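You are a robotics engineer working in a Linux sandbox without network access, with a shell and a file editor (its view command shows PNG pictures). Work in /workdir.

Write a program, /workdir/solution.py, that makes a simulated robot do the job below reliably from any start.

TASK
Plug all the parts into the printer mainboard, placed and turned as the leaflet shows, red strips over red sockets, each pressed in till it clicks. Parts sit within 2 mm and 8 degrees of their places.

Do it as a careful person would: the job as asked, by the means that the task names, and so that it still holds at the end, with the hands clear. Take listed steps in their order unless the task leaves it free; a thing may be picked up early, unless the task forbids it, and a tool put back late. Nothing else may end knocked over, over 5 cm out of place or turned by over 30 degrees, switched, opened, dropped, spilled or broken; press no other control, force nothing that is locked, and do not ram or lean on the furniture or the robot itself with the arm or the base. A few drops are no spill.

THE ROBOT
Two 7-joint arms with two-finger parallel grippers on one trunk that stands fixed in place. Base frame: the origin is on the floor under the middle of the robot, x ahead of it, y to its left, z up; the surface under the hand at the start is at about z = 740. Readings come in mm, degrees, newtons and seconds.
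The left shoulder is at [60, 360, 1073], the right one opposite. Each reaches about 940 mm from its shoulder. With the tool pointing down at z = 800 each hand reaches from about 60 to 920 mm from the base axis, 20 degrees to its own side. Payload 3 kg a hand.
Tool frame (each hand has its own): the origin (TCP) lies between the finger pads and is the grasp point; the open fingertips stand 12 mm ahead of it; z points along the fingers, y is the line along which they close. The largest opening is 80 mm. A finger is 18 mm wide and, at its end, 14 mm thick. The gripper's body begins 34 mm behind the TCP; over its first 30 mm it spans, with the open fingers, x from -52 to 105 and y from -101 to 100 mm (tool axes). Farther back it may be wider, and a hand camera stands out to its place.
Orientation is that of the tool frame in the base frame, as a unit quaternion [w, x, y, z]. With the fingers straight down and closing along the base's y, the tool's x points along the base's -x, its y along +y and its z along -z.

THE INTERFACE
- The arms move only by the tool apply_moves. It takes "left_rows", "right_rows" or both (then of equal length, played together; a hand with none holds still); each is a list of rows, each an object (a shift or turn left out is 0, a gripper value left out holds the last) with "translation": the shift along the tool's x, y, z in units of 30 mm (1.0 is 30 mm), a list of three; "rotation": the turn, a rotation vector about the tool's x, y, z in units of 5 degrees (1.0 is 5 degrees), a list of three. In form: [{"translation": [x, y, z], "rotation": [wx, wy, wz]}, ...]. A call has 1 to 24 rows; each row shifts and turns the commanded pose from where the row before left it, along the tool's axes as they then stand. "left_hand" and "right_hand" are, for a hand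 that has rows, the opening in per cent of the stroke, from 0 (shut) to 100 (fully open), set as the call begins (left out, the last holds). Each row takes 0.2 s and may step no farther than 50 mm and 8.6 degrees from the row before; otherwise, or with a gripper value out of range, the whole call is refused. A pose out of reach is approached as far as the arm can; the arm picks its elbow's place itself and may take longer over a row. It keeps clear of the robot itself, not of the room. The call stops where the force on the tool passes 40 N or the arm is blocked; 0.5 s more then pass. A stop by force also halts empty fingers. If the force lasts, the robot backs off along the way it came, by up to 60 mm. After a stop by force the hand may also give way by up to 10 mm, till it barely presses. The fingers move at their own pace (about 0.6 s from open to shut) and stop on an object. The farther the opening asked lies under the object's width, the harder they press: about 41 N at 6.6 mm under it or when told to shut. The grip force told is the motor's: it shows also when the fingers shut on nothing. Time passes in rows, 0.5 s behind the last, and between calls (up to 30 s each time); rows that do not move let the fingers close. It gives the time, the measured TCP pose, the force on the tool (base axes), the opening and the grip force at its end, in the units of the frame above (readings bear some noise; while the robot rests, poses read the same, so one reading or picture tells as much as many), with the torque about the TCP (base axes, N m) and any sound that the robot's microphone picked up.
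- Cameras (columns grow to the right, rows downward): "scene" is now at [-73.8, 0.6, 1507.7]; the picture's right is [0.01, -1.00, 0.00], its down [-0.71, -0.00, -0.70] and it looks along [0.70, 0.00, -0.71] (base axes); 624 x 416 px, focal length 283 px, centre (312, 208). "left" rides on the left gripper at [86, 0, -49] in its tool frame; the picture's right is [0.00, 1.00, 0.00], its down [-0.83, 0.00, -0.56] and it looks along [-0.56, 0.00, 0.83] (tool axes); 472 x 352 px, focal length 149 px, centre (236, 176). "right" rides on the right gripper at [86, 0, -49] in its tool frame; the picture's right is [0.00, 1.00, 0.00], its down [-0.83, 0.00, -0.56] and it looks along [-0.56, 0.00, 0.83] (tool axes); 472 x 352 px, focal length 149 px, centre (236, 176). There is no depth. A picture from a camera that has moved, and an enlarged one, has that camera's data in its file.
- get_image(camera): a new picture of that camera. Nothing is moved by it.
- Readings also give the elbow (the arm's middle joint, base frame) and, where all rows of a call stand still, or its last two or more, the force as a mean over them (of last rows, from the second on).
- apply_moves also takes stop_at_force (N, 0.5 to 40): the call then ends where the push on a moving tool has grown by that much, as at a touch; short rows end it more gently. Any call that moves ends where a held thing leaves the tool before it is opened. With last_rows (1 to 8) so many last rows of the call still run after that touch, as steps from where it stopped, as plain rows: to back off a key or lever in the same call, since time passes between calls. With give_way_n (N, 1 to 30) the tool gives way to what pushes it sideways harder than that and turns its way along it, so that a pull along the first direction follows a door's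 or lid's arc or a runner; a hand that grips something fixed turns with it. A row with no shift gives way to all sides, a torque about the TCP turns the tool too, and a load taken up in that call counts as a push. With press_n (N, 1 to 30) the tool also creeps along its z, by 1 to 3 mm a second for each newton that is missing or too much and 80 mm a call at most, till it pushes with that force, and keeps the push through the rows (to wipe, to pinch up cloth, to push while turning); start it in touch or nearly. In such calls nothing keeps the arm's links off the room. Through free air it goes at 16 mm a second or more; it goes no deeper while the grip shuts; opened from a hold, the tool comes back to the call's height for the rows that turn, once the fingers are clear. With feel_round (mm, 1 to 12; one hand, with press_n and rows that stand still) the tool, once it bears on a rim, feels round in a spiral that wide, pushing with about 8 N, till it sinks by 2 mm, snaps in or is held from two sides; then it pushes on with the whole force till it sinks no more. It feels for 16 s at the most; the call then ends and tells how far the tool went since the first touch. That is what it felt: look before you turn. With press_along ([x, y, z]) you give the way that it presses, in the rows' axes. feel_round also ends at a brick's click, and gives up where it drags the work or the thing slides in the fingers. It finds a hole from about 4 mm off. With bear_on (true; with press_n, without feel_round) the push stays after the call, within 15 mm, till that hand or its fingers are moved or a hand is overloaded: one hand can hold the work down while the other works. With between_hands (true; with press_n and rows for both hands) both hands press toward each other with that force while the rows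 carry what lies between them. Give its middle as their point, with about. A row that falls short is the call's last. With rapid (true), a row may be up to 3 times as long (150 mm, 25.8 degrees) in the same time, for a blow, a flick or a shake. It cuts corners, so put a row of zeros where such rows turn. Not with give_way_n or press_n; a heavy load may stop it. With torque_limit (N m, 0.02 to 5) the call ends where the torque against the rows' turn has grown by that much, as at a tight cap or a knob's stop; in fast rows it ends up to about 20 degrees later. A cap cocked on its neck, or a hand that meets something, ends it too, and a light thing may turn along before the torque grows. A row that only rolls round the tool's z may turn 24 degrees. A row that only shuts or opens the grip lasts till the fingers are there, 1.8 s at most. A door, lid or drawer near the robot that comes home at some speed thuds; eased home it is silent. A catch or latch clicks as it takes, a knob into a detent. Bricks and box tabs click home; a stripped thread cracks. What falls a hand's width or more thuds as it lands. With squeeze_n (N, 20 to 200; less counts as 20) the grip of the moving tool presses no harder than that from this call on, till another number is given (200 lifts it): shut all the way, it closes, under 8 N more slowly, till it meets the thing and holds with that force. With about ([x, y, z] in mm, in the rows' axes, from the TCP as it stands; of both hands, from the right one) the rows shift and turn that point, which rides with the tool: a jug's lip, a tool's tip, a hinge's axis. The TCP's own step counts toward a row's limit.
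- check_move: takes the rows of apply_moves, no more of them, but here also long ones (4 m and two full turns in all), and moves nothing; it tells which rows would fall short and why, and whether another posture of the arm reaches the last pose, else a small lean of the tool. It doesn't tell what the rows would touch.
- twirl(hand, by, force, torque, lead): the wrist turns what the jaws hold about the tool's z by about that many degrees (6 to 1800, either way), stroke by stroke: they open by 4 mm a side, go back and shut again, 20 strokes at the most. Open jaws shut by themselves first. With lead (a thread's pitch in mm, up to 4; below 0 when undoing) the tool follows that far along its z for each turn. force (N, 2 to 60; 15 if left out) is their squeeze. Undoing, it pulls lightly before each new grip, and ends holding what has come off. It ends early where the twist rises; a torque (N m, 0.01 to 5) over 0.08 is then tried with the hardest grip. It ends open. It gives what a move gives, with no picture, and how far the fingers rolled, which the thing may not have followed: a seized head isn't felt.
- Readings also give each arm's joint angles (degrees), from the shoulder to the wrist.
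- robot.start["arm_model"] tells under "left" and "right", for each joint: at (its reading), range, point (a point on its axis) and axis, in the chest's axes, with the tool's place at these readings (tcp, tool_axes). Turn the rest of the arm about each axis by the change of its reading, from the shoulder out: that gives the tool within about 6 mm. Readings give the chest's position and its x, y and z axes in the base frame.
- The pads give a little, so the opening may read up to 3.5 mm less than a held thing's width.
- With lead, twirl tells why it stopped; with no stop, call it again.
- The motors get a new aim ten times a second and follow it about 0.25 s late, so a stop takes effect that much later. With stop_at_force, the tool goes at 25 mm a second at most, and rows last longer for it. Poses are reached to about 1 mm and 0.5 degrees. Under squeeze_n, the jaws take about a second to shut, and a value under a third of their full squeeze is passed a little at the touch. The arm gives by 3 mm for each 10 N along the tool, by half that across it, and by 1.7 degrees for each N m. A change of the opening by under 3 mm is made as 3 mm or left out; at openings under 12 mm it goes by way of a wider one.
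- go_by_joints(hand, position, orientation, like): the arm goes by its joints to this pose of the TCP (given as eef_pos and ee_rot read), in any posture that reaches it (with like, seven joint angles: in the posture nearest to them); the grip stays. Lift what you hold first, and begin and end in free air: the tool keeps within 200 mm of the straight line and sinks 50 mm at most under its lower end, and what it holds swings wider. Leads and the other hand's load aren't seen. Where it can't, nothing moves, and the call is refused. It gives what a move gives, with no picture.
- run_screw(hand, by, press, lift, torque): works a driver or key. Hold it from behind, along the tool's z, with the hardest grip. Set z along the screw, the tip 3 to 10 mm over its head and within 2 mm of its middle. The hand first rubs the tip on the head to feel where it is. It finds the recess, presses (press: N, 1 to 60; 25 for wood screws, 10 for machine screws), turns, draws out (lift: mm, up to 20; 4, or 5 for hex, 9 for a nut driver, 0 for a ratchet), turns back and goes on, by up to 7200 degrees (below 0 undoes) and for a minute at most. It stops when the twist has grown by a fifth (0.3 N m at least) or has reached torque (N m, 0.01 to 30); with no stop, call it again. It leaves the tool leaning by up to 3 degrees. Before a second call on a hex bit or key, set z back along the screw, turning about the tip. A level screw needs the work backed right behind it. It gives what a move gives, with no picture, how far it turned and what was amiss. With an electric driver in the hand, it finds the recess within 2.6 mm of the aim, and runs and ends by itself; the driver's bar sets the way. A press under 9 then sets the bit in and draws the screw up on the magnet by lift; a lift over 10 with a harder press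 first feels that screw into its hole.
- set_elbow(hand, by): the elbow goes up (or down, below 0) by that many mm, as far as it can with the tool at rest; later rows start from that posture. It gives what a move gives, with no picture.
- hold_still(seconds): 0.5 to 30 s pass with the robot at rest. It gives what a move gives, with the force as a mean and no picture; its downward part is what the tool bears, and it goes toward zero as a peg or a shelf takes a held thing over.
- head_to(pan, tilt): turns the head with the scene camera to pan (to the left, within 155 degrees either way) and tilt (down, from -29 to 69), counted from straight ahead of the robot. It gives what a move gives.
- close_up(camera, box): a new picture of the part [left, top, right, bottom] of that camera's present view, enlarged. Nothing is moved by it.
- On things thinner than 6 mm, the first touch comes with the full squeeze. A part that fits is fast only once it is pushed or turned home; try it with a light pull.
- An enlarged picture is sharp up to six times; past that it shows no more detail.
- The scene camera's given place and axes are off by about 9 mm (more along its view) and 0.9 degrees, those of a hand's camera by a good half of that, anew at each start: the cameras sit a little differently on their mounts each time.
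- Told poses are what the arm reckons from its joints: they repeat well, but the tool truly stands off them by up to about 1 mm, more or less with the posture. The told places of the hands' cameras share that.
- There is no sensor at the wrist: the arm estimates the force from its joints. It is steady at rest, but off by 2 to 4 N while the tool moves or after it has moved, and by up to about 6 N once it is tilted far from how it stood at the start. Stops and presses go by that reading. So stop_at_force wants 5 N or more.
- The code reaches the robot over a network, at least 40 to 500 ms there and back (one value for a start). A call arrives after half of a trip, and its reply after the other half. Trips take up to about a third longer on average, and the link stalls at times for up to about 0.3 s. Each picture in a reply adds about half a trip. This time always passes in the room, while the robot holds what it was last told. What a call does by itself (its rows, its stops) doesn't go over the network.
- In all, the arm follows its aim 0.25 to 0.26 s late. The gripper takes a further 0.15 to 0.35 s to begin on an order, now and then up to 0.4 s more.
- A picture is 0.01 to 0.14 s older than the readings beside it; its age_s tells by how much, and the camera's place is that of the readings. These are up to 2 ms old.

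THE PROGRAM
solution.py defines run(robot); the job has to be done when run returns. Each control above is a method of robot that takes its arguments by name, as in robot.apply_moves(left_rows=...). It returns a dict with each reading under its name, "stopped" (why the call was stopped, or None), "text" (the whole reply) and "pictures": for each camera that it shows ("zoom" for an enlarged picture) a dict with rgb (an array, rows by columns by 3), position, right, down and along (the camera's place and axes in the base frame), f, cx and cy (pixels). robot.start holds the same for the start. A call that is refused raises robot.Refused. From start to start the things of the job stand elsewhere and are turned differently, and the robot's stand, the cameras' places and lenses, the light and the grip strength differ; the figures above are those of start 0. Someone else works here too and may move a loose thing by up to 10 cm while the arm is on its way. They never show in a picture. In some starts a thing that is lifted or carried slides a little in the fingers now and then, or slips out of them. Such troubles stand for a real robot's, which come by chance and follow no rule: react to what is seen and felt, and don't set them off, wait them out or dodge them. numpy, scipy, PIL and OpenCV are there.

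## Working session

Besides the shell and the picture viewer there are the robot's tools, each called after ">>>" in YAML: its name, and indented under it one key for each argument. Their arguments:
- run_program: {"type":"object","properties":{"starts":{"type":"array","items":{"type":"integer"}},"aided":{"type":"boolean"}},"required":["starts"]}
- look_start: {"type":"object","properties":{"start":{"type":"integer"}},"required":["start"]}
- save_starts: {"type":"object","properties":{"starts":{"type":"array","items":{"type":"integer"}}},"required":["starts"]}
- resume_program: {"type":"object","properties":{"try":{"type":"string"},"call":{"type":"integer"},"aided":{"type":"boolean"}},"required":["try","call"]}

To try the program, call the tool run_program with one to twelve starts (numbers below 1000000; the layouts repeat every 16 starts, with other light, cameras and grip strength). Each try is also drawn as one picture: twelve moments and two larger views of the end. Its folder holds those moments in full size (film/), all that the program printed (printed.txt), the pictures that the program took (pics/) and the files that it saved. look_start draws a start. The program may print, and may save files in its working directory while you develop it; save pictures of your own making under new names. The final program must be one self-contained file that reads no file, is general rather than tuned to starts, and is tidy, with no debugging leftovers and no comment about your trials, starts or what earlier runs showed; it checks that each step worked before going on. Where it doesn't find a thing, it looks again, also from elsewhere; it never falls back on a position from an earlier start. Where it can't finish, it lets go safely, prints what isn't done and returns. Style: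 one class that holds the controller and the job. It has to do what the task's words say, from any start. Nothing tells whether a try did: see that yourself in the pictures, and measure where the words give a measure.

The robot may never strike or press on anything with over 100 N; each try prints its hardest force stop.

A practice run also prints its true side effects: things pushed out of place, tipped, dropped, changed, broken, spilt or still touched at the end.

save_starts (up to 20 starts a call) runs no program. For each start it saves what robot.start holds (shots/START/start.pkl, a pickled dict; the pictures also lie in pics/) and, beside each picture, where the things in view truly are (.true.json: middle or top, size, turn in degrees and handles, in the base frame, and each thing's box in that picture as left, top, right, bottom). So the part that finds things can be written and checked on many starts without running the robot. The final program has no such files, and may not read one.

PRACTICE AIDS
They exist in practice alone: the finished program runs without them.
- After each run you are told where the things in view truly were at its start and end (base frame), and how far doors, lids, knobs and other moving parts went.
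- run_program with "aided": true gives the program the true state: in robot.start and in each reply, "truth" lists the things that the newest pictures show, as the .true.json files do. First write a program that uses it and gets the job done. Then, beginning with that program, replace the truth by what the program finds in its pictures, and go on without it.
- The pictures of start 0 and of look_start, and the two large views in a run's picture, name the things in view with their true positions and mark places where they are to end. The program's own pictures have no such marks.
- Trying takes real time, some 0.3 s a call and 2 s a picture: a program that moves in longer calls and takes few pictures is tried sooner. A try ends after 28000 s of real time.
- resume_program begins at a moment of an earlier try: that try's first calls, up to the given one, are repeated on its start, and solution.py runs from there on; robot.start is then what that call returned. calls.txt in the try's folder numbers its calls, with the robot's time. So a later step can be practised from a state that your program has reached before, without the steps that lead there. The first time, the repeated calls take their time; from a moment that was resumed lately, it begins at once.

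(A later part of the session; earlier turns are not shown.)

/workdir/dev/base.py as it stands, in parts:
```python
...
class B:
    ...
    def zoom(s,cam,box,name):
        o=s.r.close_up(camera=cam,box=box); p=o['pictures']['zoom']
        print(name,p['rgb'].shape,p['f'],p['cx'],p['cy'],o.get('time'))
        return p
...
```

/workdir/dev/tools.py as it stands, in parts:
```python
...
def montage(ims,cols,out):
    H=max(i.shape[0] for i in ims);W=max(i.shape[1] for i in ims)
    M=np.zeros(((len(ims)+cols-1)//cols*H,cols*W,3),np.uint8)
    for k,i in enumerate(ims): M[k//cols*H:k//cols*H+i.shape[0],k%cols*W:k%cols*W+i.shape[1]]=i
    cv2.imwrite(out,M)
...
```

```bash
cd /workdir && cat dev/c_match.py dev/d_search.py
```

```text
from a_geom import *
# ---------------------------------------------------------------- fitting shapes to pictures

BACKGROUND, HIDDEN = -1, -2


def make_view(picture, camera):
    """A picture with its lens and its camera's pose."""
    lens = np.array([[picture["f"], 0, picture["cx"] - 0.5], [0, picture["f"], picture["cy"] - 0.5], [0, 0, 1]])
    return Record(rgb=picture["rgb"].astype(np.float32), lens=lens, camera=camera, cache={})


def told_camera(picture):
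    axes = np.array([picture["right"], picture["down"], picture["along"]], float).T
    return pose(picture["position"], Rotation.from_matrix(axes).as_matrix())


def project(view, points):
    q = apply(inverse(view.camera), points) @ view.lens.T
    return q[..., :2] / np.maximum(q[..., 2:], 1e-3)


def sight(view, pixels):
    """Directions of the lines of sight through these pixels."""
    pixels = np.asarray(pixels, float)
    rays = np.concatenate([pixels, np.ones_like(pixels[..., :1])], -1) @ np.linalg.inv(view.lens).T
    return unit(rays @ view.camera[:3, :3].T)


def on_level(view, pixels, z):
    """Where the lines of sight through these pixels reach the height z."""
    rays, eye = sight(view, pixels), view.camera[:3, 3]
    return eye + rays * ((z - eye[2]) / np.minimum(rays[..., 2:], -1e-3))


def in_picture(view, pixels, border=0.0):
    return np.all((pixels >= border) & (pixels <= np.array(view.rgb.shape[1::-1]) - 1 - border), -1)


def cast(shape, T, view, pixels):
    """For each pixel the shape's nearest face, or BACKGROUND, and its inverse depth."""
    to_camera = inverse(view.camera) @ T
    normals = shape.planes[:, :3] @ to_camera[:3, :3].T
    height = shape.planes[:, 3] - normals @ to_camera[:3, 3]
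    ramps = -normals @ np.linalg.inv(view.lens) / np.where(np.abs(height) < 1e-9, 1e-9, height)[:, None]
    outline = project(view, apply(T, shape.corners))
    lows, highs = np.minimum.reduceat(outline, shape.starts), np.maximum.reduceat(outline, shape.starts)
    face, nearness = np.full(len(pixels), BACKGROUND), np.zeros(len(pixels))
    u, v = np.ascontiguousarray(pixels.T)
    if not len(pixels):
        return face, nearness
    for k in np.flatnonzero(np.all((highs > pixels.min(0)) & (lows < pixels.max(0)), 1)):
        faces = shape.ranges[k]
        front = height[faces] > 0
        inside = np.flatnonzero((u > lows[k, 0]) & (u < highs[k, 0]) & (v > lows[k, 1]) & (v < highs[k, 1]))
        if not len(inside) or not front.any():
            continue
        w = ramps[faces, :1] * u[inside] + ramps[faces, 1:2] * v[inside] + ramps[faces, 2:]
        enter = w[front].min(0)
        hit = (enter > w[~front].max(0)) & (enter > nearness[inside])
        face[inside[hit]] = faces.start + np.flatnonzero(front)[w[front][:, hit].argmin(0)]
        nearness[inside[hit]] = enter[hit]
    return face, nearness


def seen_faces(shape, T, view, pixels, others=()):
    """The face that shows at each pixel; HIDDEN where one of the other things is in front."""
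    flat = pixels.reshape(-1, 2)
    face, nearness = cast(shape, T, view, flat)
    for other, place in others:
        cover = cast(other, place, view, flat)[1]
        face[(face >= 0) & (cover > nearness)] = HIDDEN
    return face.reshape(pixels.shape[:-1])


def edge_samples(shape, T, view, spacing, others):
    """Points on the shape's visible edges, with their pixels and the edges' normals in the picture."""
    eye = apply(inverse(T), view.camera[:3, 3])
    front = shape.planes[:, :3] @ eye + shape.planes[:, 3] > 0
    edges = shape.edges[front[shape.edges[:, 2]] | front[shape.edges[:, 3]]]
    ends = project(view, apply(T, shape.corners))[edges[:, :2]]
    length = norm(ends[:, 1] - ends[:, 0])
    counts = np.minimum(np.floor(length / spacing + 0.2), 60).astype(int)
    which = np.repeat(np.arange(len(edges)), counts)
    share = (np.arange(len(which)) - np.repeat(np.cumsum(counts) - counts, counts) + 0.5) / counts[which]
    edges, run = edges[which], unit(ends[which, 1] - ends[which, 0])
    points = shape.corners[edges[:, 0]] * (1 - share[:, None]) + shape.corners[edges[:, 1]] * share[:, None]
    pixels, normals = project(view, apply(T, points)), run[:, ::-1] * [1, -1]
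    keep = np.flatnonzero(in_picture(view, pixels, 6))
    sides = seen_faces(shape, T, view, pixels[keep, None] + normals[keep, None] * [[-0.1], [0.1]], others)
    own = (sides[:, :, None] == edges[keep, None, 2:]).any((1, 2))
    shades = np.where(sides >= 0, shape.shades[sides], sides)
    keep = keep[own & (shades[:, 0] != shades[:, 1]) & (sides != HIDDEN).all(1)]
    return Record(points=points[keep], pixels=pixels[keep], normals=normals[keep], edges=edges[keep], share=share[keep])


def expected_profiles(shape, faces, profiles):
    """Paints lines across the edges: a colour for each kind of face, and local colours for the background."""
    labels = np.where(faces >= 0, shape.shades[faces], faces)
    change = np.ones(labels.shape, bool)
    change[:, 1:] = labels[:, 1:] != labels[:, :-1]
    stretch = np.cumsum(change).reshape(labels.shape) - 1
    borders = change.astype(np.float32)
    borders[:, 0] = 0
    trust = (1e-3 + np.exp(-25 * gaussian_filter1d(borders, 3.0, axis=1, mode="constant"))).ravel()
    group = np.where(labels >= 0, labels, shape.shades.max() + 1 + stretch).ravel()
    sums = np.stack([np.bincount(group, trust * channel) for channel in profiles.reshape(-1, 3).T], 1)
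    colours = sums / np.maximum(np.bincount(group, trust), 1e-9)[:, None]
    return colours[group].reshape(profiles.shape).astype(np.float32)


def match_edges(shape, T, view, scale, others=()):
    """How far each visible edge point lies from its edge in the picture, and how well the two agree."""
    found = edge_samples(shape, T, view, 3 + 2 * scale, others)
    count = len(found.points)
    found.offsets, found.quality, found.contrast = np.zeros((3, count))
    if not count:
        return found
    if scale not in view.cache:
        view.cache[scale] = cv2.GaussianBlur(view.rgb, (0, 0), 0.7 * scale)
    half, reach, step = 9, 9, 0.5 * scale
    along = (np.arange(-half - reach, half + reach) + 0.5) * step
    lines = (found.pixels[:, None] + found.normals[:, None] * along[:, None]).astype(np.float32)
    beside = (found.normals[:, None, ::-1] * [1, -1] * 1.2 * scale).astype(np.float32)
    profiles = sum(cv2.remap(view.cache[scale], lines + k * beside, None, cv2.INTER_LINEAR,
                             borderMode=cv2.BORDER_REPLICATE) for k in (-1, 0, 1)) / 3
    faces = seen_faces(shape, T, view, lines.astype(float), others)
    painted = expected_profiles(shape, faces, profiles)
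    wanted = np.diff(gaussian_filter1d(painted, np.hypot(0.7 * scale, 0.9) / step, axis=1, mode="nearest"), axis=1)
    wanted, slopes = wanted[:, reach:-reach], np.diff(profiles, axis=1)
    window = np.exp(-0.5 * (np.arange(1 - half, half) / 4.0) ** 2).astype(np.float32)
    energy = (wanted ** 2).sum(2) @ window
    shifted = np.lib.stride_tricks.sliding_window_view(slopes, 2 * half - 1, axis=1)
    product = np.einsum("ndct,ntc->nd", shifted, wanted * window[:, None], optimize=True)
    power = np.lib.stride_tricks.sliding_window_view((slopes ** 2).sum(2), 2 * half - 1, axis=1) @ window
    agreement = 2 * product / (energy[:, None] + power + 2.0)
    best = np.argmax(agreement[:, 1:-1] * (1 - 0.3 * (np.arange(1 - reach, reach) / reach) ** 2), 1) + 1
    likeness = product / np.sqrt(power + 0.25 * energy[:, None] + 2.0)
    low, mid, high = (likeness[np.arange(count), best + k] for k in (-1, 0, 1))
    nudge = np.clip(0.5 * (high - low) / np.maximum(2 * mid - low - high, 1e-6), -1, 1)
    found.offsets = (best - reach + nudge) * step
    found.quality = np.clip(agreement[np.arange(count), best], 0, 1)
    found.contrast = energy / (energy + 25.0) * (faces[:, half + reach - 5:half + reach + 5] != HIDDEN).all(1)
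    return found


def edge_jacobian(view, points, normals, centre):
    """Pixels of edge movement for each mm of shift and each degree of turn about the centre."""
    q = apply(inverse(view.camera), points)
    pull = np.c_[normals, -(normals * q[:, :2]).sum(1) / q[:, 2]] * view.lens[0, 0] / q[:, 2:]
    pull = pull @ view.camera[:3, :3].T
    return np.c_[pull, np.radians(np.cross(points - centre, pull))]


def fit(shape, T, views, scales=(4, 4, 2, 2, 1, 1, 1), others=(), prior=None):
    """Moves the shape till its edges lie on those in the views.

    prior is (pose, spread): six spreads, for the shift along and the turn about that pose's axes.
    Gives the pose and the share of the edges that are found in place.
    """
    score = 0.0
    for scale in scales:
        matches = [(view, match_edges(shape, T, view, scale, others)) for view in views]
        weights = np.concatenate([m.contrast * m.quality ** 2 for _, m in matches])
        if weights.sum() < 4:
            return T, 0.0
        centre = T[:3, 3]
        J = np.vstack([edge_jacobian(view, apply(T, m.points), m.normals, centre) for view, m in matches]) / scale
        offsets = np.concatenate([m.offsets for _, m in matches]) / scale
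        stiffness, pull = np.diag([0.5] * 3 + [0.05] * 3), np.zeros(6)
        if prior is not None:
            frame = np.kron(np.eye(2), prior[0][:3, :3])
            belief = frame @ np.diag(4.0 / np.square(prior[1])) @ frame.T
            stiffness = stiffness + belief
            pull = belief @ np.r_[prior[0][:3, 3] - centre, rotvec(prior[0] @ inverse(T))]
        step = np.zeros(6)
        for width in (4.0, 2.5, 1.5, 1.0, 0.7, 0.7):
            robust = weights / (1 + ((offsets - J @ step) / width) ** 2) ** 2
            step = np.linalg.solve(J.T @ (J * robust[:, None]) + stiffness, J.T @ (robust * offsets) + pull)
        T = pose(centre + step[:3], turn(*step[3:])[:3, :3] @ T[:3, :3])
        contrast = np.concatenate([m.contrast for _, m in matches])
        quality = np.concatenate([m.quality for _, m in matches])
        score = (contrast * quality * np.exp(-0.5 * (offsets - J @ step) ** 2)).sum() / contrast.sum()
    return T, score
from c_match import *
# ---------------------------------------------------------------- finding shapes by their colours

# Ranges of hue, saturation and value, and how much a match counts.
COLOURS = {
    "red": ((345, 372), (0.55, 2), (0.15, 2), 1.0),
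    "orange": ((14, 37), (0.80, 2), (0.25, 2), 1.0),
    "yellow": ((41, 66), (0.70, 2), (0.25, 2), 1.0),
    "gold": ((28, 62), (0.60, 2), (0.15, 2), 0.3),
    "green": ((100, 144), (0.38, 2), (0.15, 2), 1.0),
    "board": ((132, 170), (0.50, 2), (0.10, 2), 1.0),
    "blue": ((192, 245), (0.42, 2), (0.08, 2), 1.0),
    "black": (None, (-1, 0.55), (-1, 0.30), 1.0),
    "grey": (None, (-1, 0.24), (0.25, 2), 0.7),
}
COLOUR_NAMES = list(COLOURS)


def sphere_points(count):
    z = 1 - (2 * np.arange(count) + 1) / count
    angle = np.arange(count) * np.pi * (3 - np.sqrt(5))
    return np.c_[np.sqrt(1 - z ** 2) * np.cos(angle), np.sqrt(1 - z ** 2) * np.sin(angle), z]


DIRECTIONS = sphere_points(200)


def colour_maps(view):
    """For each colour, how surely each pixel has it."""
    if "colours" not in view.cache:
        smooth = cv2.GaussianBlur(view.rgb, (0, 0), 0.7) / 255
        hue, saturation, value = cv2.split(cv2.cvtColor(np.clip(smooth, 0, 1), cv2.COLOR_RGB2HSV))

        def within(x, span, soft):
            return np.clip(0.5 + np.minimum(x - span[0], span[1] - x) / soft, 0, 1)

        maps = []
        for hues, saturations, values, _ in COLOURS.values():
            sure = within(saturation, saturations, 0.12) * within(value, values, 0.1)
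            if hues:
                sure *= within(wrap(hue - np.mean(hues)) + np.mean(hues), hues, 6)
            maps.append(sure)
        view.cache["colours"] = np.array(maps, np.float32)
    return view.cache["colours"]


def colour_map(view, colour):
    return colour_maps(view)[COLOUR_NAMES.index(colour)]


def evidence(view, blur):
    """For each colour, what it says for a pose that a pixel should have it; a common colour says little."""
    key = ("evidence", round(blur, 1))
    if key not in view.cache:
        layers = []
        for sure, (*_, weight) in zip(colour_maps(view), COLOURS.values()):
            layer = weight * (sure * (1 - sure.mean()) - 0.6 * (1 - sure))
            layers.append(cv2.copyMakeBorder(cv2.GaussianBlur(layer, (0, 0), blur), 1, 1, 1, 1, cv2.BORDER_CONSTANT))
        view.cache[key] = np.array(layers)
    return view.cache[key]


def surface(shape, count=700):
    """Points on the shape's skin with their colours, and the area each shows toward each direction."""
    if not hasattr(shape, "skin"):
        random = np.random.default_rng(0)
        triangles, faces = [], []
        for cloud, own in zip(shape.clouds, shape.ranges):
            hull = ConvexHull(cloud)
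            triangles.append(cloud[hull.simplices])
            faces.append(own.start + np.argmax(hull.equations[:, :3] @ shape.planes[own, :3].T, 1))
        triangles, faces = np.vstack(triangles), np.concatenate(faces)
        areas = norm(np.cross(triangles[:, 1] - triangles[:, 0], triangles[:, 2] - triangles[:, 0])) / 2
        chosen = np.searchsorted(np.cumsum(areas), (np.arange(2 * count) + 0.5) / (2 * count) * areas.sum())
        points = np.einsum("nk,nkc->nc", random.dirichlet([1, 1, 1], len(chosen)), triangles[chosen])
        normals = shape.planes[faces[chosen], :3]
        shown = np.maximum(DIRECTIONS @ normals.T, 0) * areas.sum() / len(chosen)
        for own in shape.ranges:
            height = (points + 0.003 * normals) @ shape.planes[own, :3].T + shape.planes[own, 3]
            rate = (DIRECTIONS @ shape.planes[own, :3].T)[:, None] + 1e-9
            reach = -height / rate
            shown *= np.where(rate < 0, reach, 0).max(2) >= np.where(rate > 0, reach, np.inf).min(2)
        keep = shown.mean(0) > 0.15 * shown.mean()
        colours = np.array([COLOUR_NAMES.index(name.split()[0]) for name in shape.colours[faces[chosen]]])
        shape.skin = Record(points=points[keep].astype(np.float32), colours=colours[keep],
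                            shown=shown[:, keep].astype(np.float32), middle=points.mean(0))
    return shape.skin


def shown_areas(skin, poses, view):
    toward = view.camera[:3, 3] - poses[:, :3, :3] @ skin.middle - poses[:, :3, 3]
    return skin.shown[np.argmax(np.einsum("kij,ki->kj", poses[:, :3, :3], toward) @ DIRECTIONS.T, 1)]


def colour_scores(shape, poses, views, blur):
    """For each pose, the area in mm2 that has the expected colours less the area that has not."""
    skin = surface(shape)
    total = np.zeros(len(poses))
    for view in views:
        to_pixels = (view.lens @ (inverse(view.camera) @ poses)[:, :3]).astype(np.float32)
        distance = norm(apply(poses[0], skin.middle) - view.camera[:3, 3])
        layers = evidence(view, max(0.5 * round(2 * blur * view.lens[0, 0] / distance), 0.5))
        for chunk in np.array_split(np.arange(len(poses)), 1 + len(poses) // 400):
            q = to_pixels[chunk, :, :3] @ skin.points.T + to_pixels[chunk, :, 3:]
            depth = np.maximum(q[:, 2], 1)
            u = np.clip(q[:, 0] / depth + 1.5, 0, layers.shape[2] - 1).astype(int)
            v = np.clip(q[:, 1] / depth + 1.5, 0, layers.shape[1] - 1).astype(int)
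            total[chunk] += (layers[skin.colours, v, u] * shown_areas(skin, poses[chunk], view)).sum(1)
    return total / len(views)


def climb(shape, T, views, spread, blur, rounds=8, tries=80):
    """A random search round the pose for the best colour score; spread is in base axes."""
    random = np.random.default_rng(0)
    middle, spread = surface(shape).middle, np.array(spread, float)
    for k in range(rounds):
        steps = random.normal(size=(tries, 6)) * spread * 0.78 ** k
        steps[0] = 0
        poses = np.tile(np.eye(4), (tries, 1, 1))
        poses[:, :3, :3] = Rotation.from_rotvec(steps[:, 3:], degrees=True).as_matrix() @ T[:3, :3]
        poses[:, :3, 3] = apply(T, middle) + steps[:, :3] - poses[:, :3, :3] @ middle
        step = steps[np.argsort(-colour_scores(shape, poses, views, blur))[:tries // 12]].mean(0)
        axes = turn(*step[3:])[:3, :3] @ T[:3, :3]
        T = pose(apply(T, middle) + step[:3] - axes @ middle, axes)
    return T, colour_scores(shape, T[None], views, blur)[0]


def patches(mask, least):
    """The pixels of each connected patch, the largest first."""
    count, labels, stats, _ = cv2.connectedComponentsWithStats(mask.astype(np.uint8))
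    found = []
    for k in np.argsort(-stats[1:, 4]) + 1:
        left, top, width, height, area = stats[k]
        if area >= least:
            found.append(np.argwhere(labels[top:top + height, left:left + width] == k)[:, ::-1] + [left, top])
    return found


def all_turns():
    turns = [Rotation.align_vectors([[0, 0, 1]], [up])[0] for up in sphere_points(130)]
    yaws = Rotation.from_euler("z", np.arange(0, 360, 18)[:, None], degrees=True)
    return np.vstack([(yaws * tilt).as_matrix() for tilt in turns])


TURNS = all_turns()


def search(shape, colour, centre, views, keep=8):
    """The likeliest poses of a shape whose main colour is seen round the centre, the best first."""
    skin = surface(shape)
    poses = np.tile(np.eye(4), (len(TURNS), 1, 1))
    poses[:, :3, :3], poses[:, :3, 3] = TURNS, centre
    main = skin.colours == COLOUR_NAMES.index(colour)
    areas = sum(shown_areas(skin, poses, view)[:, main] for view in views) + 1e-6
    poses[:, :3, 3] -= np.einsum("kij,kj->ki", TURNS, areas @ skin.points[main] / areas.sum(1, keepdims=True))
    scores = colour_scores(shape, poses, views, 1.0)
    found = []
    for _ in range(2 * keep):
        best = np.argmax(scores)
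        scores[np.einsum("kij,ij->k", TURNS, TURNS[best]) > 1 + 2 * np.cos(np.radians(35))] = -np.inf
        found.append(climb(shape, poses[best], views, [1.2] * 3 + [9] * 3, 0.6, rounds=7, tries=60))
    return [T for T, _ in sorted(found, key=lambda entry: -entry[1])[:keep]]
```

```bash
cd /workdir && cat dev/tools.py dev/base.py dev/fitboard.py dev/fitparts.py
```

```text
import json,cv2,numpy as np,glob,pickle
np.set_printoptions(precision=2,suppress=True,linewidth=200)
def loadpic(f):
    d=json.load(open(f.replace('.png','.json')))
    for k in('position','right','down','along'): d[k]=np.array(d[k],float)
    d['rgb']=cv2.imread(f)[:,:,::-1].copy(); return d
def loadlog(d): return pickle.load(open(glob.glob(d+'/log.pkl')[0],'rb'))
def rect(p,O,U,V,ur,vr,s=6,grid=10,C=None,A=None):
    C=p['position'] if C is None else C
    A=np.array([p['right'],p['down'],p['along']]) if A is None else A
    u,v=np.meshgrid(np.arange(ur[0],ur[1],1/s),np.arange(vr[1],vr[0],-1/s))
    P=np.array(O)+u[...,None]*np.array(U)+v[...,None]*np.array(V)
    q=(P-C)@A.T
    im=cv2.remap(p['rgb'],(p['f']*q[...,0]/q[...,2]+p['cx']-.5).astype('f4'),(p['f']*q[...,1]/q[...,2]+p['cy']-.5).astype('f4'),cv2.INTER_CUBIC)[:,:,::-1].copy()
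    if grid:
        ov=im.copy()
        for g in np.arange(np.ceil(ur[0]/grid)*grid,ur[1],grid):
            x=int(round((g-ur[0])*s)); cv2.line(ov,(x,0),(x,im.shape[0]),(255,0,255),1); cv2.putText(im,'%g'%g,(x+1,10),0,.35,(255,255,255),1);cv2.putText(ov,'%g'%g,(x+1,10),0,.35,(255,255,255),1)
        for g in np.arange(np.ceil(vr[0]/grid)*grid,vr[1],grid):
            y=int(round((vr[1]-g)*s)); cv2.line(ov,(0,y),(im.shape[1],y),(255,0,255),1); cv2.putText(im,'%g'%g,(0,y-1),0,.35,(255,255,255),1);cv2.putText(ov,'%g'%g,(0,y-1),0,.35,(255,255,255),1)
        im=cv2.addWeighted(im,.55,ov,.45,0)
    return im
def montage(ims,cols,out):
    H=max(i.shape[0] for i in ims);W=max(i.shape[1] for i in ims)
    M=np.zeros(((len(ims)+cols-1)//cols*H,cols*W,3),np.uint8)
    for k,i in enumerate(ims): M[k//cols*H:k//cols*H+i.shape[0],k%cols*W:k%cols*W+i.shape[1]]=i
    cv2.imwrite(out,M)
def overlay(shape,T,view,others=(),z=2,matches=None,crop=None):
    from c_match import edge_samples
    im=cv2.resize(view.rgb.clip(0,255).astype('u1')[:,:,::-1],None,fx=z,fy=z,interpolation=cv2.INTER_CUBIC)
    e=edge_samples(shape,T,view,2.5,others)
    P=((e.pixels+.5)*z-.5).round().astype(int)
    for u,v in P:
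        if z>=3: im[v:v+2,u:u+2]=(255,0,255)
        else: im[v,u]=(255,0,255)
    if crop and len(P):
        c=(P.min(0)+P.max(0))//2; h=int(crop*z//2); c=np.clip(c,h,np.maximum(h,np.array(im.shape[1::-1])-h))
        im=im[c[1]-h:c[1]+h,c[0]-h:c[0]+h]
    return np.ascontiguousarray(im[::-1,::-1])
def calibrate_params(build,P,items,free,scales=(2,2,1,1,1),anchor=0.3,verbose=True):
    """items: list of dict(view,T); each has its own pose. Fits free params of P."""
    from c_match import match_edges,project,edge_jacobian,make_shape,apply,pose,turn
    P=dict(P)
    for sc in scales:
        S=make_shape(build(P)); dC=[]
        for k in free:
            Q=dict(P);Q[k]+=.01; dC.append((np.vstack([c for _,c in build(Q)])-S.corners)/.01)
        dC=np.array(dC).reshape(len(free),-1,3); n=len(free); blocks=[]
        for i,it in enumerate(items):
            for view in it['views']:
                m=match_edges(S,it['T'],view,sc,it.get('others',()))
                if not len(m.points): continue
                Jp=edge_jacobian(view,apply(it['T'],m.points),m.normals,it['T'][:3,3])
                d=dC[:,m.edges[:,0]]*(1-m.share[:,None])+dC[:,m.edges[:,1]]*m.share[:,None]
                Jq=np.einsum('knc,nc->nk',d,Jp[:,:3]@it['T'][:3,:3])
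                blocks.append((i,np.c_[Jq,Jp]/sc,m.offsets/sc,m.contrast*m.quality**2))
        x=np.zeros(n+6*len(items))
        for width in (4,2.5,1.5,1,.7,.7):
            H=np.diag([5.]*n+([anchor]*3+[.05]*3)*len(items)); g=np.zeros(len(x)); rs=[];ws=[]
            for i,J,o,w in blocks:
                idx=np.r_[np.arange(n),n+6*i+np.arange(6)]; r=o-J@x[idx]
                W=w/(1+(r/width)**2)**2; H[np.ix_(idx,idx)]+=J.T@(J*W[:,None]); g[idx]+=J.T@(W*o); rs.append(r);ws.append(w)
            x=np.linalg.solve(H,g)
        for k,d in zip(free,x): P[k]+=d
        for i,it in enumerate(items):
            s=x[n+6*i:n+6*i+6]; it['T']=pose(it['T'][:3,3]+s[:3],turn(*s[3:])[:3,:3]@it['T'][:3,:3])
        rs=np.concatenate(rs);ws=np.concatenate(ws)
        if verbose: print('scale',sc,'median |r| %.3f'%np.median(np.abs(rs[ws>.4])),'good',(ws>.4).sum(),len(ws))
    print({k:round(float(P[k]),2) for k in free})
    return P
import numpy as np, cv2, pickle
from scipy.spatial.transform import Rotation as Rot
def q2R(q): return Rot.from_quat([q[1],q[2],q[3],q[0]]).as_matrix()
def R2q(R):
    q=Rot.from_matrix(R).as_quat(); return [q[3],q[0],q[1],q[2]]
DOWN=np.array([[-1.,0,0],[0,1,0],[0,0,-1]])
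def Rz(d): return Rot.from_euler('z',d,degrees=True).as_matrix()
def Ry(d): return Rot.from_euler('y',d,degrees=True).as_matrix()
def Rx(d): return Rot.from_euler('x',d,degrees=True).as_matrix()
class B:
    def __init__(s,robot):
        s.r=robot; s.last=robot.start; s.n=0
    def pose(s,h): return np.array(s.last[h+'_eef_pos']),q2R(s.last[h+'_ee_rot'])
    def rows(s,p0,R0,p1,R1,step=45,ang=8):
        rv=Rot.from_matrix(R0.T@R1).as_rotvec(degrees=True)
        n=int(max(1,np.ceil(np.linalg.norm(p1-p0)/step),np.ceil(np.linalg.norm(rv)/ang)))
        out=[];R=R0
        for i in range(n):
            out.append({'translation':list(R.T@(p1-p0)/n/30),'rotation':list(rv/n/5)})
            R=R@Rot.from_rotvec(rv/n,degrees=True).as_matrix()
        return out
    def go(s,h,p,R,step=45,ang=8,**k):
        p0,R0=s.pose(h)
        rows=s.rows(p0,R0,np.array(p,float),R,step,ang)
        while rows:
            s.last=s.r.apply_moves(**{h+'_rows':rows[:24]},**k); rows=rows[24:]
            if s.last['stopped']: print('stopped',s.last['stopped']); break
        p1,R1=s.pose(h)
        print(h,'err',np.round(p1-p,2),np.round(Rot.from_matrix(R1@R.T).as_rotvec(degrees=True),2),s.last['time'], list(s.last.get('pictures',{})))
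    def zoom(s,cam,box,name):
        o=s.r.close_up(camera=cam,box=box); p=o['pictures']['zoom']
        print(name,p['rgb'].shape,p['f'],p['cx'],p['cy'],o.get('time'))
        return p
    def cam(s,h):
        p,R=s.pose(h)
        return p+R@np.array([86,0,-49.]), R@np.array([[0,1,0],[-.8275,0,-.5614],[-.5614,0,.8275]]).T
    def look(s,h,P,size,name='z'):
        c,A=s.cam(h); v=A.T@(np.array(P,float)-c)
        u=149.2*v[:2]/v[2]+[236,176]; w=max(149.2*size/v[2],472/6)/2; hh=w*352/472
        u=np.clip(u,[w,hh],[472-w,352-hh])
        return s.zoom(h,[float(x) for x in (u[0]-w,u[1]-hh,u[0]+w,u[1]+hh)],name)
    def view(s,h,P,dist,tilt=0,yaw=0):
        # camera at dist from P, tool tilted about its y
        R=Rz(yaw)@Ry(tilt)@DOWN
        c=np.array(P,float)-dist*(R@np.array([-.5614,0,.8275]))
        s.go(h,c-R@np.array([86,0,-49.]),R)
class Log:
    def __init__(s,robot):
        s._r=robot; s.start=robot.start; s.Refused=robot.Refused; s.log=[('start',{},robot.start)]; s.tag=None
    def __getattr__(s,n):
        def f(**k):
            o=getattr(s._r,n)(**k); s.log.append((n,dict(k,tag=s.tag),o)); return o
        return f
    def save(s): pickle.dump(s.log,open('log.pkl','wb'))
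def frame(z,x):
    z=np.array(z,float);z/=np.linalg.norm(z);x=np.array(x,float);x-=z*(x@z);x/=np.linalg.norm(x)
    return np.array([x,np.cross(z,x),z]).T
import sys,time; sys.path.insert(0,'/workdir/dev')
from tools import *; from c_match import *
P=dict(z0=12,dx=16,dp=29,dy=34.5,dr=12.7,dl=23,dw=5.2,dh=20.6,wx=66.5,wy=-25.5,wr=22.86,hx=-2,hy=-5.5,hr=10,hl=18.4,hw=5.4,hh=20.6,
 tx=-75,t1=34,t2=-2,tl=22.4,tw=11,th=23,fx=-41,fp=34.2,fy=-40,fl=20.4,fw=6.6,fh=22,cx=31,cy=-44,cl=28.6,cw=6.2,ch=24,
 mx=30,my=-8,ms=14,mh=13.6,qx=-38,qp=11,qy=-8,ql=8.6,qw=6.6,qh=14.3,jy=53.5,jl=12.4,jw=5.4,jh=18.5,L=196,W=126,H=14,wall=3,
 ds=2.4,dsl=20.2,hs=2.4,hsl=15.6,ts=8.6,tsl=20,fs=2.8,fsl=16.4,cs=3.8,csl=26)
def build(P):
    p=Record(**P); S=[]
    def sock(c,x,y,w,l,h,sw,sl):
        S.append((c,box(w,l,(p.z0,h))+[x,y,0]))
        if MOUTH: S.append(('hole'+c,box(sw,sl,(h,h+.01))+[x,y,0]))
    for k in range(5):
        x=p.dx+(k-2)*p.dp
        sock('red',x-p.dr/2,p.dy,p.dw,p.dl,p.dh,p.ds,p.dsl); sock('black',x+p.dr/2,p.dy,p.dw,p.dl,p.dh,p.ds,p.dsl)
        S.append(('white',box(p.jl,p.jw,(p.z0,p.jh))+[x,p.jy,0]))
    sock('red',p.wx-p.wr/2,p.wy,p.dw,p.dl,p.dh,p.ds,p.dsl); sock('black',p.wx+p.wr/2,p.wy,p.dw,p.dl,p.dh,p.ds,p.dsl)
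    for s in(-1,1): sock('white',p.hx+s*p.hr/2,p.hy,p.hw,p.hl,p.hh,p.hs,p.hsl)
    for y in(p.t1,p.t2): sock('green',p.tx,y,p.tl,p.tw,p.th,p.tsl,p.ts)
    for k in(-1,0,1):
        sock('grey',p.fx+k*p.fp,p.fy,p.fl,p.fw,p.fh,p.fsl,p.fs)
        S.append(('black',box(p.qw,p.ql,(p.z0,p.qh))+[p.qx+k*p.qp,p.qy,0]))
    sock('metal',p.cx,p.cy,p.cl,p.cw,p.ch,p.csl,p.cs)
    S.append(('black',box(p.ms,p.ms,(p.z0,p.mh))+[p.mx,p.my,0]))
    for s in(-1,1):
        S.append(('tray',box(p.wall,p.W,(0,p.H))+[s*(p.L-p.wall)/2,0,0])); S.append(('tray',box(p.L-2*p.wall,p.wall,(0,p.H))+[0,s*(p.W-p.wall)/2,0]))
    return S
MOUTH=True
if __name__=='__main__':
    L=loadlog('/workdir/runs/008_start1'); items=[]
    S=make_shape(build(P)); T0=shift(600,50,740)@turn(z=-90)
    for n,a,o in L:
        if n=='close_up' and a['tag']=='board':
            p=o['pictures']['zoom']; v=make_view(p,told_camera(p)); t=time.time()
            if p['f']<450: T,s=fit(S,T0,[v],(4,4,4,2,2,2,1,1)); Tw=T
            else: T,s=fit(S,Tw,[v],(2,2,2,1,1))
            print(a['camera'],p['f'],(inverse(T0)@T)[:3,3],rotvec(inverse(T0)@T),round(s,2),round(time.time()-t,2)) if p['f']<450 else 0
            items.append(dict(views=[v],T=T,hand=a['camera']))
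    P=calibrate_params(build,P,items,[k for k in P if k not in('dp','dx','dy','dh')],(2,2,1,1,1,1))
    pickle.dump((P,items),open('/tmp/board.pkl','wb'))
    S=make_shape(build(P))
    montage([overlay(S,items[i]['T'],items[i]['views'][0]) for i in (0,2,10,11)],2,'/tmp/a.png')
import sys,time; sys.path.insert(0,'/workdir/dev')
from tools import *; from d_search import *
def disc(r,x,z,y0,y1): 
    a=np.radians(np.arange(0,360,45)+22.5); return np.array([[x+r*np.cos(t),y,z+r*np.sin(t)] for t in a for y in(y0,y1)])
def headers(p,S):
    for c,s in(('red',-1),('black',1)):
        x=s*p.row/2
        S.append((c,box(p.hw,p.hl,(0,p.hh))+[x,0,0])); S.append((c,box(p.sw,p.sl,(p.pt,p.st))+[x,0,0]))
        for k in range(8): S.append(('gold',box(p.pw,p.pw,(-p.pl,0))+[x,(k-3.5)*2.54,0]))
def driver(P):
    p=Record(**P);S=[]; headers(p,S)
    S.append(('grey',box(p.bw,p.bl,(p.hh,p.pt))))
    S.append(('blue',box(p.kw,p.kl,(p.pt,p.kb))))
    for k in range(5): S.append(('blue',box(p.ft,p.kl,(p.kb,p.kt))+[(k-2)*(p.kw-p.ft)/4,0,0]))
    return S
def wireless(P):
    p=Record(**P);S=[]; headers(p,S)
    S.append(('blue',box(p.bw,p.bl,(p.hh,p.pt))+[0,p.by,0]))
    S.append(('grey',box(p.kw,p.kl,(p.pt,p.kt),p.bev)+[0,p.ky,0]))
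    return S
def relay(P):
    p=Record(**P);S=[('orange',box(p.w,p.l,(0,p.h),p.bev))]
    for a in(-1,1):
        for b in(-1,1): S.append(('grey',box(p.pt,p.pw,(-p.pl,0))+[a*p.px,b*p.py,0]))
    return S
def terminal(P):
    p=Record(**P);S=[('green',box(p.w,p.l,(0,p.h),p.bev)),('green',box(p.pw,p.pt,(-p.pl,0),p.bev2)+[0,p.py,0])]
    for k in range(4):
        x=(k-1.5)*p.pitch
        S.append(('grey',disc(p.r,x,p.sz,-p.l/2-p.sh,-p.l/2))); S.append(('black',box(p.ow,p.ol,(p.h,p.h+.1))+[x,p.oy,0]))
    return S
def fuse(P,c='red'):
    p=Record(**P);S=[(c,box(p.w,p.t,(0,p.h),p.bev)),(c,box(p.cw,p.ct,(p.h,p.H),p.bev2))]
    for a in(-1,1): S.append(('grey',box(p.pw,p.pt,(-p.pl,0))+[a*p.px,0,0]))
    return S
def card(P):
    p=Record(**P); return [('black',box(p.w,p.t,(-10,p.h))),('yellow',box(p.lw,(-p.t/2-.05,-p.t/2),(p.l0,p.l1)))]
H=dict(hw=2.5,hl=20.3,hh=2.5,sw=2.5,sl=20.3,pt=4.1,st=4.4,pw=.64,pl=6)
PP=dict(driver=dict(H,row=12.7,bw=15.3,bl=20.3,kw=9,kl=14,kb=6.5,kt=16,ft=1),
 wireless=dict(H,row=22.86,bw=26,bl=34,by=0,kw=16,kl=18,kt=7,ky=-4,bev=.4),
 relay=dict(w=15.5,l=19.5,h=15.5,bev=.6,pt=.6,pw=2.5,pl=6,px=5,py=5.6),
 terminal=dict(w=20.3,l=12.5,h=15.5,bev=.6,pw=18,pt=7,pl=8.3,bev2=.4,py=0,pitch=5.08,r=1.7,sz=9,sh=.4,ow=3.2,ol=4,oy=0),
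 fuse=dict(w=19,t=5,h=10.5,bev=.5,cw=19.2,ct=6,H=12.3,bev2=.4,pw=5.2,pt=.65,pl=6.5,px=4.6),
 card=dict(w=24,t=2.1,h=22,lw=20,l0=2,l1=20))
X=dict(right=shift(4.13,-6.34,7.54)@turn(-.14,-.3,.28),left=shift(-8.56,-3.53,-11.17)@turn(.12,.7,-.76))
if __name__=='__main__':
    F=sorted(glob.glob('/workdir/runs/005_start1/pics/*zoom.png'))
    sets=dict(driver=[('right',0,6,[486,-58,747]),('right',6,10,[587,-190,760])],wireless=[('right',10,14,[652,-365,750])],relay=[('left',14,19,[759,357,748])],
      terminal=[('left',19,24,[721,439,746])],fuse=[('left',24,27,[465,477,743])])
    col=dict(driver='blue',wireless='blue',relay='orange',terminal='green',fuse='red')
    out={};ims=[]
    for name,ss in sets.items():
        build=globals()[name]; P=PP[name]; S=make_shape(build(P)); items=[]
        for h,a,b,c in ss:
            V=[make_view(p,told_camera(p)@X[h]) for p in map(loadpic,F[a:b])]
            t=time.time(); C=search(S,col[name],np.array(c)+[-1,.6,0],V[:3]); t1=time.time()-t
            R=[fit(S,T,V,(4,3,2,2)) for T in C[:4]]
            print(name,round(t1,1),[(round(s,2),round(colour_scores(S,T[None],V,.3)[0])) for T,s in R])
            T=max(R,key=lambda r:r[1])[0]
            for v in V: items.append(dict(views=[v],T=fit(S,T,[v],(3,2,2),prior=(T,[.7]*3+[.5]*3))[0],T0=T))
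        fix=dict(driver=('row',),wireless=('row',),relay=('px',),terminal=('pitch',),fuse=('px',))[name]
        P=calibrate_params(build,P,items,[k for k in P if k not in fix],(2,2,2,1,1,1,1,1),verbose=False)
        out[name]=P,items; S=make_shape(build(P))
        ims+=[overlay(S,items[i]['T'],items[i]['views'][0],crop=240) for i in (0,2,-1)]
    montage(ims,4,'/tmp/a.png'); pickle.dump(out,open('/tmp/parts.pkl','wb'))
```

```bash
cd /workdir && ls runs runs/005_start1/pics | head -100; python3 - <<'E'
import sys; sys.path.insert(0,'dev')
from tools import *
F=sorted(glob.glob('/workdir/runs/005_start1/pics/*zoom.png'))
montage([cv2.imread(F[i])[::-1,::-1] for i in (0,6,10,14,19,20,21,22,24,27,28,29,30,31,34,35)],4,'/tmp/a.png')
E
```

```text
runs:
002_start1
003_start1
004_start1
005_start1
006_start16
006_start18
006_start19
006_start20
006_start21
006_start22
006_start23
006_start24
006_start25
006_start26
006_start27
006_start28
007_start1
008_start1

runs/005_start1/pics:
000_left.json
000_left.png
000_right.json
000_right.png
000_scene.json
000_scene.png
004_zoom.json
004_zoom.png
006_zoom.json
006_zoom.png
009_zoom.json
009_zoom.png
011_zoom.json
011_zoom.png
014_zoom.json
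014_zoom.png
016_zoom.json
016_zoom.png
021_zoom.json
021_zoom.png
024_zoom.json
024_zoom.png
026_zoom.json
026_zoom.png
029_zoom.json
029_zoom.png
034_zoom.json
034_zoom.png
037_zoom.json
037_zoom.png
039_zoom.json
039_zoom.png
042_zoom.json
042_zoom.png
047_zoom.json
047_zoom.png
050_zoom.json
050_zoom.png
052_zoom.json
052_zoom.png
055_zoom.json
055_zoom.png
057_zoom.json
057_zoom.png
063_zoom.json
063_zoom.png
065_zoom.json
065_zoom.png
068_zoom.json
068_zoom.png
070_zoom.json
070_zoom.png
073_zoom.json
073_zoom.png
078_zoom.json
078_zoom.png
081_zoom.json
081_zoom.png
083_zoom.json
083_zoom.png
089_zoom.json
089_zoom.png
091_zoom.json
091_zoom.png
093_zoom.json
093_zoom.png
096_zoom.json
096_zoom.png
101_zoom.json
101_zoom.png
103_zoom.json
103_zoom.png
106_zoom.json
106_zoom.png
109_zoom.json
109_zoom.png
111_zoom.json
111_zoom.png
```

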